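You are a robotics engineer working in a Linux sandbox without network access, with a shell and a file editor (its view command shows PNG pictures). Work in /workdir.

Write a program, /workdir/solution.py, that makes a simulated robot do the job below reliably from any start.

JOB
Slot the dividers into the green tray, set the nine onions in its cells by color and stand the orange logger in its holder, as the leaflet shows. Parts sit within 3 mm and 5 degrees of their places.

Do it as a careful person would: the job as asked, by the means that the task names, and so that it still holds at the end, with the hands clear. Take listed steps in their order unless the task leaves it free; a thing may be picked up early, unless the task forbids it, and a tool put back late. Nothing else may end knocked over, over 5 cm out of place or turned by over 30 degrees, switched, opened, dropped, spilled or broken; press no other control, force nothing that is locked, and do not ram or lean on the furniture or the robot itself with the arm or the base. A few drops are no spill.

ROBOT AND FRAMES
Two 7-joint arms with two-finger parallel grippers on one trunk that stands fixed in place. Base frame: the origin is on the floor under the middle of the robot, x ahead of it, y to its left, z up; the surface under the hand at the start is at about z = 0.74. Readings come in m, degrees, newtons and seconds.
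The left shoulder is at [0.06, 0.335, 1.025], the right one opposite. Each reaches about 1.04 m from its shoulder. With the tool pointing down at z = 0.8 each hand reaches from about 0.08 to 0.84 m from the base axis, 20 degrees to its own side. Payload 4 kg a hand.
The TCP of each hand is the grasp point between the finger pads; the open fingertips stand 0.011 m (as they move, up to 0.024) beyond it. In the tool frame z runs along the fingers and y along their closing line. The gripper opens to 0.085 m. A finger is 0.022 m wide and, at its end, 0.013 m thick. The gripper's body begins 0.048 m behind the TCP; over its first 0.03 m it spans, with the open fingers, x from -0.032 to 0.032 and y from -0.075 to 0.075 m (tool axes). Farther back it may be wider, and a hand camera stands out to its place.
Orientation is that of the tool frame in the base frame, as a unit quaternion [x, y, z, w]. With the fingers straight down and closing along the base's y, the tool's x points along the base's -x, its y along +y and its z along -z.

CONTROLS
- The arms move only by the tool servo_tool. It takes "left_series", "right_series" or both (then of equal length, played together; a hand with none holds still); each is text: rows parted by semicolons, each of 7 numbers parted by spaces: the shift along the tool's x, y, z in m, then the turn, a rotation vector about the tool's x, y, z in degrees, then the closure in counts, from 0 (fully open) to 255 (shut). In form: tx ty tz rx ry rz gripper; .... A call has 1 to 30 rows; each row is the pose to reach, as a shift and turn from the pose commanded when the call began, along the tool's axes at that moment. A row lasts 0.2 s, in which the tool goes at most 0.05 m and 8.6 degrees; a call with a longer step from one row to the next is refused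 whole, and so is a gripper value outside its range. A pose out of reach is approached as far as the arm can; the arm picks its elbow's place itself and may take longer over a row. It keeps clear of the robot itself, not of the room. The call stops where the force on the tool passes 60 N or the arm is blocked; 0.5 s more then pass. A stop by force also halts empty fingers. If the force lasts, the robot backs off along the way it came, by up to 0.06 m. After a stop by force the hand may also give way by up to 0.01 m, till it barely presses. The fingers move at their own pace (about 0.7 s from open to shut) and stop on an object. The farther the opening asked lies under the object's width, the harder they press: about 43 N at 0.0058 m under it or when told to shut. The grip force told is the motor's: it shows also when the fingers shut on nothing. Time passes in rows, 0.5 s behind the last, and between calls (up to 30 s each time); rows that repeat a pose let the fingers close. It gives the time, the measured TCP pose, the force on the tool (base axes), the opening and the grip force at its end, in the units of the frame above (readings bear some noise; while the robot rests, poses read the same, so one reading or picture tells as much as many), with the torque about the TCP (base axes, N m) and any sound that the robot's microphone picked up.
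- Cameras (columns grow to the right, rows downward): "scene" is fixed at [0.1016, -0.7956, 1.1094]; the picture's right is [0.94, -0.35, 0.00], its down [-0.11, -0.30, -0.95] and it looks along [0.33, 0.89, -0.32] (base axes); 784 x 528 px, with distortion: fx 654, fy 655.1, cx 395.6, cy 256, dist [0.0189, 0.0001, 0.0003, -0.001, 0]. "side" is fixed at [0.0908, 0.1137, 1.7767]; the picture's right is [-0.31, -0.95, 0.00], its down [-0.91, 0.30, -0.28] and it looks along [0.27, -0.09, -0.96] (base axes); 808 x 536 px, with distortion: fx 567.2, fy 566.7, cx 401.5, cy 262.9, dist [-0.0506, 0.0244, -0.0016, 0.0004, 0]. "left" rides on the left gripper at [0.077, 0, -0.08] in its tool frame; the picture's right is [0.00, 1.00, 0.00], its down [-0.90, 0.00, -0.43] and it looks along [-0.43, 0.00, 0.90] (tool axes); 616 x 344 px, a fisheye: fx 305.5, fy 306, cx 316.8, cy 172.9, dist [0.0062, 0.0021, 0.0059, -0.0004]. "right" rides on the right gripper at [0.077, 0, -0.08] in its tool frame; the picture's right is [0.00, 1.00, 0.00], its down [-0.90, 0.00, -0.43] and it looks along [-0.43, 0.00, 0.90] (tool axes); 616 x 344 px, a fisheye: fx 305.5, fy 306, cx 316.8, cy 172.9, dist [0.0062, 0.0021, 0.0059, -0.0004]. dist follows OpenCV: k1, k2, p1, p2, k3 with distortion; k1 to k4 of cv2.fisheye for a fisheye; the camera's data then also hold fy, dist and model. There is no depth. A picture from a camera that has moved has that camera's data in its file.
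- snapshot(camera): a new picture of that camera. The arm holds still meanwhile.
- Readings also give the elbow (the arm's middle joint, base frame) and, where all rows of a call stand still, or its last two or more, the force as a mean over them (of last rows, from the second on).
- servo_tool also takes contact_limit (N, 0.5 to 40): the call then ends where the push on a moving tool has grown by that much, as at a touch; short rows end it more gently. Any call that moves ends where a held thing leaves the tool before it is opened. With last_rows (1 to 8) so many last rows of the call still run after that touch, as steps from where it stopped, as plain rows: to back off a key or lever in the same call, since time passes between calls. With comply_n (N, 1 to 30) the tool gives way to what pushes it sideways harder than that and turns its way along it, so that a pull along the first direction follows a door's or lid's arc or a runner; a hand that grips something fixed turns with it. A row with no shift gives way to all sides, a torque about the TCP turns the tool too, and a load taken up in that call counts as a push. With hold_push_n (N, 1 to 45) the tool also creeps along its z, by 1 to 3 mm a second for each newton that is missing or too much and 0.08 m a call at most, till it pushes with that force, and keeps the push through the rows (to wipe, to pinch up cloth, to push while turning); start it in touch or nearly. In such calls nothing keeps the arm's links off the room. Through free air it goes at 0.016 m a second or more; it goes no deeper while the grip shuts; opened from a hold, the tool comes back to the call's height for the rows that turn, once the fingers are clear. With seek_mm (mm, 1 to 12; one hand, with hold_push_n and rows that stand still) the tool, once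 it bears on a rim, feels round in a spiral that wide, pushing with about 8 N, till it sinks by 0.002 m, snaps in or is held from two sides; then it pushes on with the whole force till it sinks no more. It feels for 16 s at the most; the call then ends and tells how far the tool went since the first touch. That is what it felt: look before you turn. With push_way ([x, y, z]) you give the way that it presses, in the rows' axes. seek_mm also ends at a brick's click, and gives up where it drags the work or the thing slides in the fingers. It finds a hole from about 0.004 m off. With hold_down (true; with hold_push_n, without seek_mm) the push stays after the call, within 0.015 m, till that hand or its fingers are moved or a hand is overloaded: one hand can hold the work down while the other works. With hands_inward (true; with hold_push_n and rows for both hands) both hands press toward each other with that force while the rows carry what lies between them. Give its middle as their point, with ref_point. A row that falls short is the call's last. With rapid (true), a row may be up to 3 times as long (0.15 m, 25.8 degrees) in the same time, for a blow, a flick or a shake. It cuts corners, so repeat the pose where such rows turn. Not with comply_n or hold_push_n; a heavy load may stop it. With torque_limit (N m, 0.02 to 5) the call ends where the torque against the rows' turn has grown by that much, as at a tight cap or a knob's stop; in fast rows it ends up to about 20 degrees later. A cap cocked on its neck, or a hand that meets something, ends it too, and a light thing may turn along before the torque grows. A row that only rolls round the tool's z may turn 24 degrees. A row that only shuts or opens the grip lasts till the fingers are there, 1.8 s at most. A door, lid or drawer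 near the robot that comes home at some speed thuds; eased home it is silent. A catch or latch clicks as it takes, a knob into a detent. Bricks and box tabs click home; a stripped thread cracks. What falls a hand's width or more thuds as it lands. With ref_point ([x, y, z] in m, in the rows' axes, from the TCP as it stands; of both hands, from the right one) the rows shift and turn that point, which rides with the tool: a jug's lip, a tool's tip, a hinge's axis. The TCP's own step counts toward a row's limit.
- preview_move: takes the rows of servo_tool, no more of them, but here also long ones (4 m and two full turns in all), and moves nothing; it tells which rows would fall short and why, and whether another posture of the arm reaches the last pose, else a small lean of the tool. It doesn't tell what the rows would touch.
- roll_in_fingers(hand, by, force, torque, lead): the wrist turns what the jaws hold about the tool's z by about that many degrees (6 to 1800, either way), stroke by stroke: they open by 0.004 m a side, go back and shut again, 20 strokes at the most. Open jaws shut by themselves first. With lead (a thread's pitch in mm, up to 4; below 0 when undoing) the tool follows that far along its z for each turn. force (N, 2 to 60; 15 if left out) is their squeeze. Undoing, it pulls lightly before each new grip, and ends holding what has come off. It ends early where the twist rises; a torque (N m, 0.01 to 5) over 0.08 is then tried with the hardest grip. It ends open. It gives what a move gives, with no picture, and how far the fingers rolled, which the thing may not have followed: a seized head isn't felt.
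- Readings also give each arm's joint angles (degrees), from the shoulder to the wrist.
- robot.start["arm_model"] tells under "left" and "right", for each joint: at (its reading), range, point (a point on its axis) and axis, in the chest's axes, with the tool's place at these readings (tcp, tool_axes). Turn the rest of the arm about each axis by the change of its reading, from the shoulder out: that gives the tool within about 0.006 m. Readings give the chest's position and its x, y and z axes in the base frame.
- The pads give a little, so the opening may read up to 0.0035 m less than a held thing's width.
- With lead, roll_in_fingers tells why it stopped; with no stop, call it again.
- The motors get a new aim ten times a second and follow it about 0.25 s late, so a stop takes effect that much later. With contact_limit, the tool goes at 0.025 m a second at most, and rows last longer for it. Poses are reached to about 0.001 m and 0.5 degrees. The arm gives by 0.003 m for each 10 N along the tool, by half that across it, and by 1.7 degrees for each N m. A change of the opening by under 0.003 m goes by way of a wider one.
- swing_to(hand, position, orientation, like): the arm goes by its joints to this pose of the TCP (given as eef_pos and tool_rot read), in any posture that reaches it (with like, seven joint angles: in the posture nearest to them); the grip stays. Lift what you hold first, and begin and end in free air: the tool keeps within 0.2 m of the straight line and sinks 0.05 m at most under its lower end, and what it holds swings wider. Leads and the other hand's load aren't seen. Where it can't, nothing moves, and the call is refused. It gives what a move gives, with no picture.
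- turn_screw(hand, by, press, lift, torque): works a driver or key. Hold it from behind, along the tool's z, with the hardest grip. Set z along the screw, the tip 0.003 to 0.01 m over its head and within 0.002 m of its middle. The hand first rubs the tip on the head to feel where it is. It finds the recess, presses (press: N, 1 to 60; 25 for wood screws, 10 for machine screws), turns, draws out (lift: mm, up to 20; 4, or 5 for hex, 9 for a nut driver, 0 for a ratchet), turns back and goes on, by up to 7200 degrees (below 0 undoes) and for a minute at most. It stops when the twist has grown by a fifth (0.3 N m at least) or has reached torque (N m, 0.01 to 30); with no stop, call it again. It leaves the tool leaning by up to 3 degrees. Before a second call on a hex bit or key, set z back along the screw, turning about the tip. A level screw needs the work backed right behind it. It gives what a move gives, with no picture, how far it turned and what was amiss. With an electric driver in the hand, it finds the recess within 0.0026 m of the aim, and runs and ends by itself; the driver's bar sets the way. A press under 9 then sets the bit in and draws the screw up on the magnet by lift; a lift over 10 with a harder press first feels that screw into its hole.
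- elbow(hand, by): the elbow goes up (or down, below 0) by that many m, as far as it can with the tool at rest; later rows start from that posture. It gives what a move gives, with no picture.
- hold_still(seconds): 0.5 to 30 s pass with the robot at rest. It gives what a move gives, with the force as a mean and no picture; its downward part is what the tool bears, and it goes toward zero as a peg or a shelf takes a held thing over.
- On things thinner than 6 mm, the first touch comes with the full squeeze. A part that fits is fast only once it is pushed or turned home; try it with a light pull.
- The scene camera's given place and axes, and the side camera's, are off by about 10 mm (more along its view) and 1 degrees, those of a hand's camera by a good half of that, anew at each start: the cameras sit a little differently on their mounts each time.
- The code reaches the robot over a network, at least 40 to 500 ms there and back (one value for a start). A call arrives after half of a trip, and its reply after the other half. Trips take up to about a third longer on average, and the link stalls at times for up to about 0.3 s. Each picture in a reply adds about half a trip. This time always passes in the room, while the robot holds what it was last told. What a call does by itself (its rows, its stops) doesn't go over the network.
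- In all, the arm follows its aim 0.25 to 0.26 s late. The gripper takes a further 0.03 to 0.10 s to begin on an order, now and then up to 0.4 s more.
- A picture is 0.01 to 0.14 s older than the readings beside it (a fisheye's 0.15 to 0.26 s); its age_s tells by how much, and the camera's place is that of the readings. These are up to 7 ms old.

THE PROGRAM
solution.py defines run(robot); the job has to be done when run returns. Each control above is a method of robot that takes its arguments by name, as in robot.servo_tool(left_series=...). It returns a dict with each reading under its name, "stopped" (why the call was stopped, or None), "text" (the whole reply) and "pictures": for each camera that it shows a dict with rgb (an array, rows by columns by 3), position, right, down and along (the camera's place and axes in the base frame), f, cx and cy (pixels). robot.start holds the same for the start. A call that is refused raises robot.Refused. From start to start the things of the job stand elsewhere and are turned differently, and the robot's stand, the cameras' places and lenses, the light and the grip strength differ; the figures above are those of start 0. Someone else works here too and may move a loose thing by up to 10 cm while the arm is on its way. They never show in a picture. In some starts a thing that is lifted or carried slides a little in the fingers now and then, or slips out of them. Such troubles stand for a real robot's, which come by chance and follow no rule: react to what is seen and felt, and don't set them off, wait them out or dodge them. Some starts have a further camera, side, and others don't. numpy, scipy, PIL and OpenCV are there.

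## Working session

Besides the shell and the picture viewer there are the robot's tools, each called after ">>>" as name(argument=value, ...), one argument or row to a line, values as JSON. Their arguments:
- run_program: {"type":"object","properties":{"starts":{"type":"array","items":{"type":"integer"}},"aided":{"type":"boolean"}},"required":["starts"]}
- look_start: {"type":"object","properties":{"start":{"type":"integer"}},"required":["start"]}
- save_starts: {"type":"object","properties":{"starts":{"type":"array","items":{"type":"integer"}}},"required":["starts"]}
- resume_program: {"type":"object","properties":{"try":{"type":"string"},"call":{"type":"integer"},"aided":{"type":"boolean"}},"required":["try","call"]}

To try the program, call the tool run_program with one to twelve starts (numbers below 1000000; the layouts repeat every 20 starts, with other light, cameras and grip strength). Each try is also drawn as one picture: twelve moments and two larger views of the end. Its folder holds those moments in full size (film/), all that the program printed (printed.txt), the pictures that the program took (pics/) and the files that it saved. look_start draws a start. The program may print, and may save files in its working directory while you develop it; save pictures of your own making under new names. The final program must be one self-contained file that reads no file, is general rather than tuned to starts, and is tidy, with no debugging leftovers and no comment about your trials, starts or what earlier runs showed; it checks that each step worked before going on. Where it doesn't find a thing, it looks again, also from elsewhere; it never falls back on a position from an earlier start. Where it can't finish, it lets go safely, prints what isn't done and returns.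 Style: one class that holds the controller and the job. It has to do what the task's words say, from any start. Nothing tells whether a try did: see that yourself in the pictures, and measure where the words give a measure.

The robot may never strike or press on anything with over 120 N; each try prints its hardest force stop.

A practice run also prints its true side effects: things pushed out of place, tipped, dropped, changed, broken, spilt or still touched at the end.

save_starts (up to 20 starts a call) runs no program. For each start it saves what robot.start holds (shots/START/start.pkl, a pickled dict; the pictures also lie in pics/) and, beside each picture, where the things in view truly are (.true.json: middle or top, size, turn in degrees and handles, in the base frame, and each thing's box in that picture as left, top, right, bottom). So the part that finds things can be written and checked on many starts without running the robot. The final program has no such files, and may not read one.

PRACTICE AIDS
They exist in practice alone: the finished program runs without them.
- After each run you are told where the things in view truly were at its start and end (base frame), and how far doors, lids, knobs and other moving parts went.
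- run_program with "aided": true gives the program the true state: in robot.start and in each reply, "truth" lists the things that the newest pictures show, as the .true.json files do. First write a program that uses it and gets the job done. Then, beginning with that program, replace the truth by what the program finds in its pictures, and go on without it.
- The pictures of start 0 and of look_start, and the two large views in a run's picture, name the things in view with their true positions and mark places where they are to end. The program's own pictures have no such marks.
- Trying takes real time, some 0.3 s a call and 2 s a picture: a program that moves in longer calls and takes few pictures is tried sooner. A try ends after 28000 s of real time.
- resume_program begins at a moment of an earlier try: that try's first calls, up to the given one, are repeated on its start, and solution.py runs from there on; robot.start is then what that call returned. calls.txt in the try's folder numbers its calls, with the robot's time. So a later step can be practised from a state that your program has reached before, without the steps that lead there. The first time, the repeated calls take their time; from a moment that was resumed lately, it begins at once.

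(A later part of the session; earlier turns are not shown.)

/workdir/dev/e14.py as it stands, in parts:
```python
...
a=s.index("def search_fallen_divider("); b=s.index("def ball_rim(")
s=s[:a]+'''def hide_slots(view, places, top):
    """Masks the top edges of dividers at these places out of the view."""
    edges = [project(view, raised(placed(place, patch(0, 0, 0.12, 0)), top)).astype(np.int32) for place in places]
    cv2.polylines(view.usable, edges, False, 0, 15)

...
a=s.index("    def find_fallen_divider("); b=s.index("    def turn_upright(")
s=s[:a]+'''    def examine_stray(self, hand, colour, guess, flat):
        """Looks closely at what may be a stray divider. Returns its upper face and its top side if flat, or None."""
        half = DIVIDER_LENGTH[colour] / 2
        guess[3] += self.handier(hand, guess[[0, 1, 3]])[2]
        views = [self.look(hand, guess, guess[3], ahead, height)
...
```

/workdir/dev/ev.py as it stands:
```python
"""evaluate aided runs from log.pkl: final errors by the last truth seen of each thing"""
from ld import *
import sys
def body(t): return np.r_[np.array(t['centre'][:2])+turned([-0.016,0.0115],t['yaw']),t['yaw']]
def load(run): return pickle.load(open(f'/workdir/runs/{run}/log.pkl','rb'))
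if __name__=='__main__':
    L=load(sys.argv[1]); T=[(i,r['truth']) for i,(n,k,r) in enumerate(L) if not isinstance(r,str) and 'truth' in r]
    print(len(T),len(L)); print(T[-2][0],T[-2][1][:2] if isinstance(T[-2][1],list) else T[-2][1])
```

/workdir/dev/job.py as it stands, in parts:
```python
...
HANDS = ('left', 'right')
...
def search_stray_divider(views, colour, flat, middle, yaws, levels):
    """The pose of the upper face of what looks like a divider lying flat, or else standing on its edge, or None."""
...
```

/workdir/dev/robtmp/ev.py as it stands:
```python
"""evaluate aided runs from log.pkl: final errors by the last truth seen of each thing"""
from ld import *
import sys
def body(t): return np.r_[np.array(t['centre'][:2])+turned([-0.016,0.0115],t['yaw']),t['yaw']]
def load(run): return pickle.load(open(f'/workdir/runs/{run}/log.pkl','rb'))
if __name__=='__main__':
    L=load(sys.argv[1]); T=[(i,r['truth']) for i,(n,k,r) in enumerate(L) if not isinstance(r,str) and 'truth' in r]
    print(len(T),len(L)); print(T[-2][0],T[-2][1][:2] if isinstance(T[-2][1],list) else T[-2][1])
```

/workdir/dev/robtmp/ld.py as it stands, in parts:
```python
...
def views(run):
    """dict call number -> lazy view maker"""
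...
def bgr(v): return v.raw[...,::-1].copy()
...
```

```bash
cd /workdir/runs; c() { sed -e 's/ M \[[^]]*\]//' -e 's/  */ /g' | cut -c1-${1:-130}; }; awk '/< find_stray/{f=1} f' 033_start714/trace.txt | head -32 | c; echo ======; awk '/### drop/{f=1} f' 033_start715/trace.txt | sed -e 's/ J \[[^]]*\]//' | grep "[=<>!] \|STOP" | grep -v "fit_tray\|find_tray" | c 120 | head -60
```

```text
 < find_stray {face=[ 0.3818 0.2715 0.7508 158.2104 4.7594] top=1}
 > plan_pickup(left, white, [ 0.3818 0.2715 0.7508 158.2104 4.7594], 0.004)
 < plan_pickup {cost=0.354 push=0.0 pose=[ 0.3829 0.2711 0.7646 158.2104 4.7594]}
 > grasp(left, [ 0.3829 0.2711 0.7646 158.2104 4.7594], white divider, [0.3817 0.2716 0.7488], 0.032, 0.01)
 #68 l t190 [0.4166, 0.2716, 0.9676] F [0.03, -0.03, -0.06] gap 0.0424 J [ -6 13 -18 107 5 60 8] 
 #69 l t192 [0.3832, 0.2728, 0.8805] F [-0.5, -0.5, -0.1] gap 0.0424 J [ -4 21 -19 118 10 48 1] 
 #70 l t194 [0.3824, 0.2711, 0.8037] F [0.0, -0.4, -0.4] gap 0.0424 J [ 1 31 -14 122 15 33 -4] 
 #71 l t197 [0.3829, 0.2712, 0.7646] F [0.6, -0.1, 0.2] gap 0.0424 J [ 3 36 -11 124 17 26 -6] 
 #72 l t199 [0.383, 0.2711, 0.7649] F [0.08, -0.15, 0.27] gap 0.0319 J [ 3 36 -11 124 17 26 -6] 
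 #73 l t201 [0.3827, 0.2701, 0.7959] F [0.4, 0.3, -1.1] gap 0.0319 J [ 1 32 -13 123 15 32 -5] 
 #74 l t203 [0.3829, 0.2707, 0.8801] F [-0.3, 0.6, -1.1] gap 0.0319 J [ -3 21 -18 118 10 48 1] 
 > turn_upright(left, white, 1)
 #75 r t205 [0.3506, -0.5632, 0.9599] F [-0.06, 0.06, 0.04] gap 0.0602 J [-24 14 18 108 -5 59 6] 
 > park()
 #76 l t209 [0.351, 0.5643, 0.9598] F [-0.2, 0.3, 0.0] gap 0.0319 J [-35 14 5 107 -1 59 3] 
 #77 r t213 [0.4098, -0.0154, 0.9304] F [0.4, 0.2, 0.2] gap 0.0602 J [ 19 22 -24 107 2 38 27] 
 #78 r t216 [0.421, 0.1029, 0.9189] F [0.8, 0.4, 0.5] gap 0.0602 J [-26 106 -82 115 22 0 86] 
 #79 r elbow t217 [0.4207, 0.1029, 0.9188] F [-0.1, -0.7, 0.0] gap 0.0602 J [-26 106 -82 115 22 0 86] 
 #80 l t221 [0.4205, 0.2885, 0.9369] F [0.3, -0.6, -0.4] gap 0.0319 J [ 4 15 -3 111 0 54 -96] 
 #81 l t225 [0.4198, 0.2197, 0.9358] F [-0.7, 0.0, -0.5] gap 0.0319 J [ 13 17 -5 109 1 55 -108] 
 #82 r t227 [0.4207, 0.1029, 0.9188] F [0.22, -0.23, 0.07] gap 0.0 J [-26 106 -82 115 22 0 86] 
 #83 r t229 [0.4207, 0.1029, 0.9188] F [-0.09, 0.15, -0.21] gap 0.0604 J [-26 106 -82 115 22 0 86] 
 > roll(right, 0, 0.09)
 #84 r t232 [0.4199, 0.0121, 0.92] F [-0.09, -0.32, 0.25] gap 0.0604 J [-41 107 -81 119 23 11 86] 
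 ! turn_upright RuntimeError('the right hand did not get hold of the divider')
 ! retrieve_divider RuntimeError('the right hand did not get hold of the divider')
! fill_slot RuntimeError('the right hand did not get hold of the divider')
> put_back(left)
 > lower(left, [ 0.3829 0.2711 0.7646 158.2104 4.7594])
 > park()
 #85 r t236 [0.402, -0.1373, 0.9276] F [0.4, -0.2, 0.3] gap 0.0604 J [ -6 16 -35 119 2 36 28] 
 #86 r t239 [0.3501, -0.5601, 0.9593] F [-0.1, 0.0, -0.6] gap 0.0604 J [-36 14 3 108 -1 59 2] 
======
> take_divider(left, white)
 > find_divider(left, white)
 = search_rack([view]) -> [ 0.452 0.41 -3. ]
 = measure_divider(view, [ 0.4511 0.392 177. ], white) -> None
 = measure_divider(view, [ 0.4492 0.3561 177. ], white) -> None
 = search_rack([view]) -> [ 0.452 0.41 -3. ]
 = measure_divider(view, [ 0.4511 0.392 177. ], white) -> None
 = measure_divider(view, [ 0.4492 0.3561 177. ], white) -> [ 0.4653 0.3539 176.5416]
 < find_divider [ 0.4653 0.3539 176.5416]
 > nearest_slot([ 0.4653 0.3539 176.5416])
 < nearest_slot [ 0.4653 0.3539 176.5416]
 > grasp_divider(left, white, [ 0.4653 0.3539 176.5416], 0.75)
 > grasp(left, [ 0.4653 0.3539 0.784 176.5416 0. ], white divider, [0.4653 0.3539 0.75 ], 0.004, 0.016)
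> release(left, 0.02)
> fill_slot(white, [0.0, 0.037, 0.0])
 = divider_miss(view, [ 0.4495 0.0853 171.0468], white) -> inf
 > retrieve_divider(left, white)
 > find_stray(left, white)
 = measure_divider(view, [ 0.4653 0.3539 176.5416], white) -> [ 0.4724 0.3521 175.1668]
 > take_divider(left, white)
 > find_divider(left, white)
 = search_rack([view]) -> [ 0.452 0.41 -3. ]
 = measure_divider(view, [ 0.4511 0.392 177. ], white) -> None
 = measure_divider(view, [ 0.4492 0.3561 177. ], white) -> None
 = search_rack([view]) -> [ 0.452 0.41 -3. ]
 = measure_divider(view, [ 0.4511 0.392 177. ], white) -> None
 = measure_divider(view, [ 0.4492 0.3561 177. ], white) -> None
 = search_rack([view]) -> [ 0.456 0.41 -3. ]
 = measure_divider(view, [ 0.4551 0.392 177. ], white) -> None
 = measure_divider(view, [ 0.4532 0.3561 177. ], white) -> None
 = measure_divider(view, [ 0.4569 0.428 177. ], white) -> None
 ! find_divider RuntimeError('no white divider was found in the rack')
 ! take_divider RuntimeError('no white divider was found in the rack')
! fill_slot RuntimeError('no white divider was found in the rack')
> fill_slot(white, [0.0, 0.037, 0.0])
 = divider_miss(view, [ 0.4502 0.0853 171.0866], white) -> inf
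 > retrieve_divider(left, white)
 > find_stray(left, white)
 = measure_divider(view, [ 0.4653 0.3539 176.5416], white) -> [ 0.4833 0.3511 174.9378]
 > take_divider(left, white)
 > find_divider(left, white)
 = search_rack([view]) -> [ 0.452 0.41 -3. ]
 = measure_divider(view, [ 0.4492 0.3561 177. ], white) -> None
 = measure_divider(view, [ 0.4511 0.392 177. ], white) -> None
 = measure_divider(view, [ 0.4529 0.428 177. ], white) -> None
 = measure_divider(view, [ 0.4548 0.4639 177. ], white) -> None
 = search_rack([view]) -> [ 0.452 0.41 -3. ]
 = measure_divider(view, [ 0.4511 0.392 177. ], white) -> None
 = measure_divider(view, [ 0.4492 0.3561 177. ], white) -> [ 0.4614 0.353 174.9382]
 < find_divider [ 0.4614 0.353 174.9382]
 > nearest_slot([ 0.4614 0.353 174.9382])
 < nearest_slot [ 0.4614 0.353 174.9382]
 > grasp_divider(left, white, [ 0.4614 0.353 174.9382], 0.75)
 > grasp(left, [ 0.4614 0.353 0.784 174.9382 0. ], white divider, [0.4614 0.353 0.75 ], 0.004, 0.016)
 > slot_in(left, [ 0.4503 0.0859 171.1177], 0.1175)
 #128 l t252 [0.4524, 0.0868, 0.7866] F [-0.6, -0.1, 2.1] gap 0.0039 STOP row 8 (left hand): the force on the tool chang
 < slot_in False
 > slot_in(left, [ 0.4484 0.0858 171.1465], 0.1175)
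 #135 l t268 [0.4507, 0.084, 0.7865] F [0.1, 1.4, 0.7] gap 0.0039 STOP row 8 (left hand): the force on the tool changed 
 < slot_in False
```

```bash
cd /workdir/runs; c() { sed -e 's/ M \[[^]]*\]//' -e 's/  */ /g' | cut -c1-${1:-130}; }; awk '/### drop/{n++} n==4' 033_start712/trace.txt | sed -e 's/ J \[[^]]*\]//' | awk '/> retrieve/{f=1} f' | grep "[=<>!] \|STOP" | grep -v "fit_tray\|find_tray" | c 120 | head -22; for s in 711 712; do awk '/### drop/{f=1} f' 033_start$s/trace.txt | sed -e 's/  */ /g' | grep "###\|< plan_pickup\|< find_stray\|! grasp\|! turn\|> turn_up\|< slot_in" | sed -e 's/< find_stray {face=/F/; s/< plan_pickup {/P /; s/ pose=.*//' | cut -c1-110; done
```

```text
 > retrieve_divider(left, blue)
 > find_stray(left, blue)
 = measure_divider(view, [ 0.4682 0.3289 186.2292], blue) -> None
 = search_stray_divider([view], blue, True, [0.4675 0.3014], array, [0.74, 0.76, 0.777]) -> [0.4615 0.0374 0.781 1.5 0. 
 > examine_stray(left, blue, [0.4615 0.0374 0.781 1.5 0. ], True)
 = search_stray_divider([view, view], blue, True, [0.4615 0.0374], array, [0.74 0.7453 0.7506 0.7559 0.7611 0.7664 0.771
 = fit_stray_divider([view, view], [ 0.4675 0.2754 0.7651 187.5 0. ], blue, 0.032) -> None
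 = search_stray_divider([view], blue, False, [0.4675 0.3014], array, [0.74, 0.76, 0.777]) -> [0.4695 0.2654 0.772 6. 0. 
 > examine_stray(left, blue, [0.4695 0.2654 0.772 6. 0. ], False)
 = search_stray_divider([view, view], blue, False, [0.4695 0.2654], array, [0.74 0.7453 0.7506 0.7559 0.7611 0.7664 0.77
 = fit_stray_divider([view, view], [ 0.4675 0.2654 0.7931 188. 0. ], blue, 0.004) -> [ 0.4668 0.2643 0.7881 187.5749 1.6
 < examine_stray {face=[ 0.4668 0.2643 0.7881 187.5749 1.6092] top=0}
 < find_stray {face=[ 0.4668 0.2643 0.7881 187.5749 1.6092] top=0}
 > grasp_divider(left, blue, [ 0.4659 0.2642 187.5749], 0.7561)
 > grasp(left, [ 0.4659 0.2642 0.7901 187.5749 0. ], blue divider, [0.4659 0.2642 0.7561], 0.004, 0.016)
 > slot_in(left, [ 0.4592 0.0931 542.1719], 0.1085)
 #289 l t641 [0.4614, 0.0932, 0.795] F [-0.4, -0.5, 0.9] gap 0.0041 STOP row 5 (left hand): the force on the tool change
 < slot_in False
 > slot_in(left, [ 0.4576 0.0933 542.1404], 0.1085)
 #296 l t657 [0.4583, 0.0935, 0.7891] F [0.4, -0.4, -3.8] gap 0.0041 STOP row 6 (left hand): the force on the tool chang
 < slot_in False
 > slot_in(left, [ 0.4608 0.094 542.0289], 0.1085)
### drop
 F[ 0.4156 0.3203 0.7446 160.7534 -0.3588] top=-1}
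 P cost=10.8408 push=-0.06
 F[ 0.4321 0.3164 0.7432 162.1047 0.1133] top=-1}
 P cost=8.0728 push=-0.045
 F[ 0.4783 0.3029 0.7444 163.233 -0.6021] top=-1}
 P cost=2.1558 push=0.0
 > turn_upright(left, white, -1)
 < slot_in True
### drop
 F[ 0.4193 0.3551 0.764 143.0035 -0.2859] top=-1}
 P cost=13.0452 push=-0.095
 F[ 0.4955 0.3316 0.7619 154.2165 0.7837] top=-1}
 P cost=1.0871 push=0.0
 > turn_upright(left, white, -1)
 < slot_in True
### drop
 F[ 0.4708 0.4352 0.7655 169.1335 -1.0706] top=-1}
 P cost=5.2029 push=-0.03
 F[ 0.5032 0.4292 0.7646 168.8298 -0.6854] top=-1}
 P cost=1.9787 push=0.0
 > turn_upright(left, blue, -1)
 < slot_in True
### drop
 F[ 0.4587 0.3642 0.788 170.8113 1.7957] top=0}
 < slot_in False
 < slot_in False
 < slot_in False
 < slot_in False
 < slot_in False
 < slot_in True
### drop
 F[ 0.4853 0.2336 0.7852 170.6081 6.3867] top=0}
 < slot_in True
### drop
 F[ 0.4691 0.2808 0.7903 177.0643 0.3398] top=0}
 < slot_in True
### drop
 F[ 0.4634 0.4 0.7445 186.3848 -0.6345] top=-1}
 P cost=6.1763 push=-0.03
 F[ 0.4968 0.4035 0.7427 185.9159 0.309 ] top=-1}
 P cost=1.9715 push=0.0
 > turn_upright(left, blue, -1)
 < slot_in True
### drop
 F[ 0.4668 0.2643 0.7881 187.5749 1.6092] top=0}
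 < slot_in False
 < slot_in False
 < slot_in False
 < slot_in False
 < slot_in False
 < slot_in True
```

```bash
cd /workdir/dev; cat > t51.py <<'EOF'
from ev import *
ims=[]
out,get=views('033_start715'); ks=[n for n in out if 'measure_divider' in out[n][3]]; print(ks[:8]); ims+=[bgr(get(k)) for k in (ks[0],ks[3])]
out,get=views('033_start714'); ks=[n for n in out if 'search_stray_divider([view, v' in out[n][3]]; print(ks[:8]); ims+=[bgr(get(k)) for k in (ks[0]-2,ks[0])]
cv2.imwrite('../view/a.png',cv2.resize(np.vstack([np.hstack(ims[:2]),np.hstack(ims[2:])]),None,fx=1.25,fy=1.25))
EOF
OMP_NUM_THREADS=1 python3 t51.py
```

```text
[39, 41, 45, 47, 69, 74, 76, 80]
[67, 111, 155]
```

View /workdir/view/a.png

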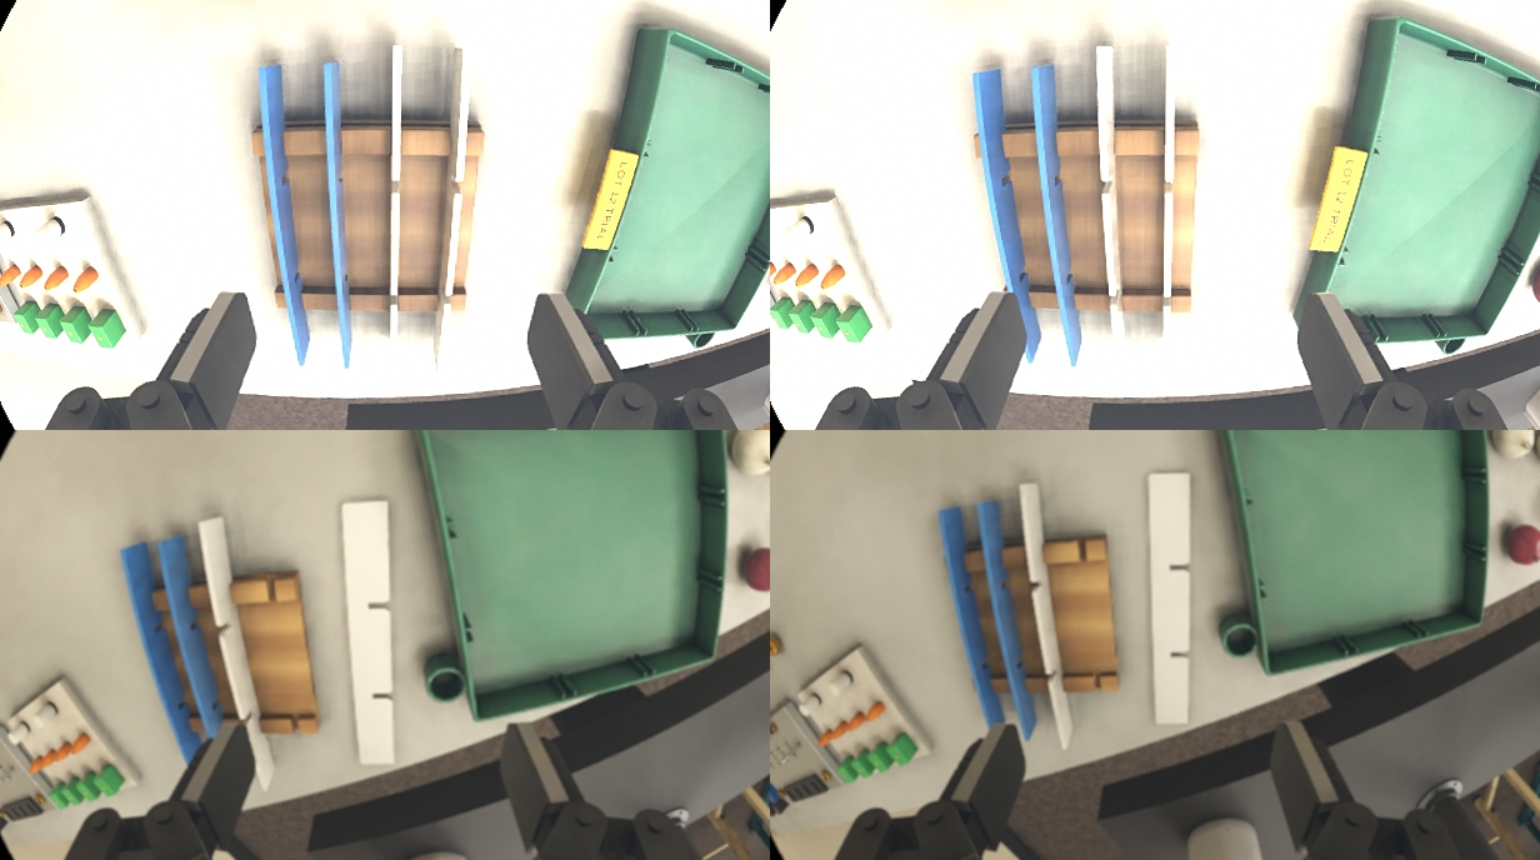

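```bash
cd /workdir/dev; cat > t53.py <<'EOF'
from ld import *
rows={}
for d in glob.glob('/workdir/shots/*')+glob.glob('/workdir/runs/*'):
    n=int(re.findall(r'\d+$',d)[0])
    if n in rows or not os.path.exists(d+'/pics/000_left.png'): continue
    rows[n]=[(cv2.imread(d+'/pics/000_%s.png'%h).min(-1)>=250).mean() for h in HANDS]+[np.percentile(cv2.imread(d+'/pics/000_%s.png'%h).mean(-1),75) for h in HANDS]
A=np.array(list(rows.values())); print(len(rows)); print(np.percentile(A[:,2:],[0,5,25,50,75,90,95,98,100]))
print([(n,np.round(v,2).tolist()) for n,v in rows.items() if max(v[2:])>228])
EOF
python3 t53.py; cat > t54.py <<'EOF'
from ev import *
import matplotlib; 
EOF
python3 t54.py; grep -n "find_onions\|fit_tray(\[view, view\|leaflet" ../runs/033_start715/trace.txt | cut -c1-260 | sed -e 's/ z0.740 r0.0[0-9]*//g' | head -24
```

```text
178
[133.     153.9167 170.     183.3333 195.4167 209.8333 214.8333 223.9667 254.3333]
[(634, [0.05, 0.02, 210.0, 237.67]), (631, [0.0, 0.03, 194.33, 229.0]), (214, [0.16, 0.13, 235.0, 246.0]), (715, [0.37, 0.0, 254.33, 192.33]), (415, [0.22, 0.0, 252.0, 199.33])]
19:    = fit_leaflet([view, view, view, view, view, view, view, view], [  0.672   0.186 -94.   ]) -> [  0.6795   0.1763 -90.8246]
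20:  = search_leaflet([view, view, view, view, view, view, view, view]) -> [  0.6795   0.1763 -90.8246]
34:    = fit_tray([view, view, view, view], [  0.456   0.122 172.   ], [ 0.0005 -0.0358 -0.1056  0.      0.      0.    ]) -> [[  0.4554   0.122  171.3356], [ 0.0009 -0.0284 -0.1071  0.0107 -0.003  -0.0008]]
47:    = fit_tray([view, view, view, view], [  0.4554   0.122  171.3356], [ 0.0007 -0.0363 -0.1059  0.      0.      0.    ]) -> [[  0.4559   0.1221 171.1193], [ 0.0005 -0.0343 -0.0988  0.0026  0.0079 -0.0019]]
49:  = fit_leaflet([view, view, view, view, view, view, view, view], [  0.6795   0.1763 -90.8246]) -> [  0.6816   0.1801 -91.7286]
52:  = find_onions(view, level) -> []
55:  = find_onions(view, level) -> [<red 0.4848 -0.3736>, <red 0.4366 -0.2945>, <brown 0.5230 -0.2764>, <white 0.4504 -0.1638>, <white 0.5401 -0.1448>, <brown 0.6096 -0.0597
58:  = find_onions(view, level) -> [<red 0.4853 -0.3734>, <red 0.4365 -0.2948>, <brown 0.5232 -0.2711>, <white 0.4505 -0.1629>, <white 0.5404 -0.1449>, <red 0.3547 -0.0810
61:  = find_onions(view, level) -> [<red 0.4840 -0.3734>, <red 0.4359 -0.2942>, <brown 0.5224 -0.2761>]
64:  = find_onions(view, level) -> [<red 0.4847 -0.3732>, <red 0.4364 -0.2940>, <brown 0.5233 -0.2754>, <brown 0.2934 -0.2014>, <white 0.4503 -0.1634>, <white 0.5400 -0.1443
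67:  = find_onions(view, level) -> []
69:  = find_onions(view, level) -> []
72:  = find_onions(view, level) -> [<red 0.3555 -0.0781>]
75:  = find_onions(view, level) -> [<red 0.3558 -0.0774>]
78:  = find_onions(view, level) -> [<red 0.3553 -0.0816>, <brown 0.6076 -0.0578>]
81:  = find_onions(view, level) -> [<red 0.3547 -0.0815>, <brown 0.6103 -0.0619>]
84:  = find_onions(view, level) -> [<red 0.3563 -0.0797>]
87:  = find_onions(view, level) -> [<brown 0.6090 -0.0614>]
89:  = find_onions(view, level) -> [<red 0.3556 -0.0792>]
92:  = find_onions(view, level) -> [<red 0.3555 -0.0804>]
95:  = find_onions(view, level) -> []Traceback (most recent call last):
  File "/workdir/dev/t54.py", line 2, in <module>
    import matplotlib;
    ^^^^^^^^^^^^^^^^^
ModuleNotFoundError: No module named 'matplotlib'
```

```bash
cd /workdir/dev; ls; wc -l src/*; cat mk.sh; cat x7.py
```

```text
base.py
chk.py
col.py
e1.py
e10.py
e11.py
e12.py
e13.py
e14.py
e15.py
e2.py
e3.py
e4.py
e5.py
e6.py
e7.py
e8.py
e9.py
ed.py
end21.txt
end22.txt
ev.py
ev2.py
fin.py
fit1.py
fit2.py
fit3.py
geo.py
job.py
job_v3.py
job_v4.py
ld.py
lf.py
m1.py
m2.py
m3.py
m4.py
mk.sh
mont.py
nt.py
o1.txt
o2.txt
off.py
onions.pkl
rob.py
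robtmp
src
src_v1
src_v2
src_v3
src_v4
t1.py
t10.py
t11.py
t12.py
t13.py
t14.py
t15.py
t16.py
t17.py
t18.py
t19.py
t2.py
t20.py
t21.py
t22.py
t23.py
t24.py
t25.py
t26.py
t27.py
t28.py
t29.py
t3.py
t30.py
t31.py
t32.py
t33.py
t34.py
t35.py
t36.py
t37.py
t38.py
t39.py
t4.py
t40.py
t41.py
t42.py
t43.py
t44.py
t45.py
t46.py
t47.py
t48.py
t49.py
t5.py
t50.py
t51.py
t52.py
t53.py
t54.py
t6.py
t7.py
t8.py
t9.py
tr.py
unused.py
x1.py
x2.py
x3.py
x4.py
x5.py
x6.py
x7.py
x_eef_R.pkl
x_eef_chroma.pkl
x_given_R.pkl
x_given_chroma.pkl
x_mix_R.pkl
x_mix_chroma.pkl
  158 src/a_head.py
  511 src/b_vision.py
   63 src/c_geom.py
  276 src/d_robot.py
  565 src/e_job.py
   67 src/harness.py
    2 src/trace.py
 1642 total
cd /workdir/dev; cat src/[a-e]_*.py > job.py
if [ "$1" = final ]; then cp job.py ../solution.py; else cat job.py src/trace.py $1 src/harness.py > ../solution.py; fi
python3 -m py_compile ../solution.py

def EXPERIMENT(j):
    rng = np.random.default_rng(int(abs(j.state['left_eef_pos'][0]) * 1e4))
    def P(*a):
        f = j.persist(*a)
        if f: print('FAULT', a[0].__name__, a[1:] if a[0].__name__ != 'find_things' else '', f)
        return f
    global TRIES
    P(j.find_things, [j.view(h, j.state['pictures'][h]) for h in HANDS])
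    if j.rack is None: return
    h = hand_for(j.rack + j.tray)
    def drop(colour, local):
        _say('### drop')
        j.take_divider(h, colour); o = j.held[h].origin
        s = nested(j.tray, local); s = s + j.handier(h, s)
        part = rng.uniform(0.0, 0.3) if rng.random() < 0.6 else rng.uniform(-0.03, 0.06)
        pose = np.r_[o[:2] + part * (s[:2] - o[:2]), rng.uniform(0.87, 0.89), o[3] + part * wrap(s[2] - o[3]) + rng.uniform(-4, 4), o[4]]
        j.travel(h, at_height(pose, CARRY)); j.glide(h, pose)
        j.release(h, 0.02); j.rise(h)
        j.set_gap(h, 0.085); j.look(h, pose, pose[3], 0.1, OVERLOOK)
        T = [t for t in _LOG[-1][2].get('truth', []) if colour + ' divider' in t['name'] and distance(t['centre'], pose) < 0.08]
        print('drop %s %.2f' % (colour, part), [(*np.round(relative(j.rack, t['centre'][:2]) * 1e3).astype(int).tolist(), round(t['centre'][2], 3), round(float(wrap(t['yaw'] - j.rack[2], 180))), t['tilt']) for t in T if t['tilt'] > 3 or abs(t['centre'][2] - 0.766) > 0.002])
    for k, slot in enumerate(SLOTS):
        try: drop(*slot)
        except RuntimeError as e: print('while spoiling:', e)
        for _ in range(3):
            try: j.let_go(); j.fill_slot(*slot); break
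            except (RuntimeError, ValueError, j.robot.Refused) as e: print('failed:', e)
        else: break
    P(j.park)
```

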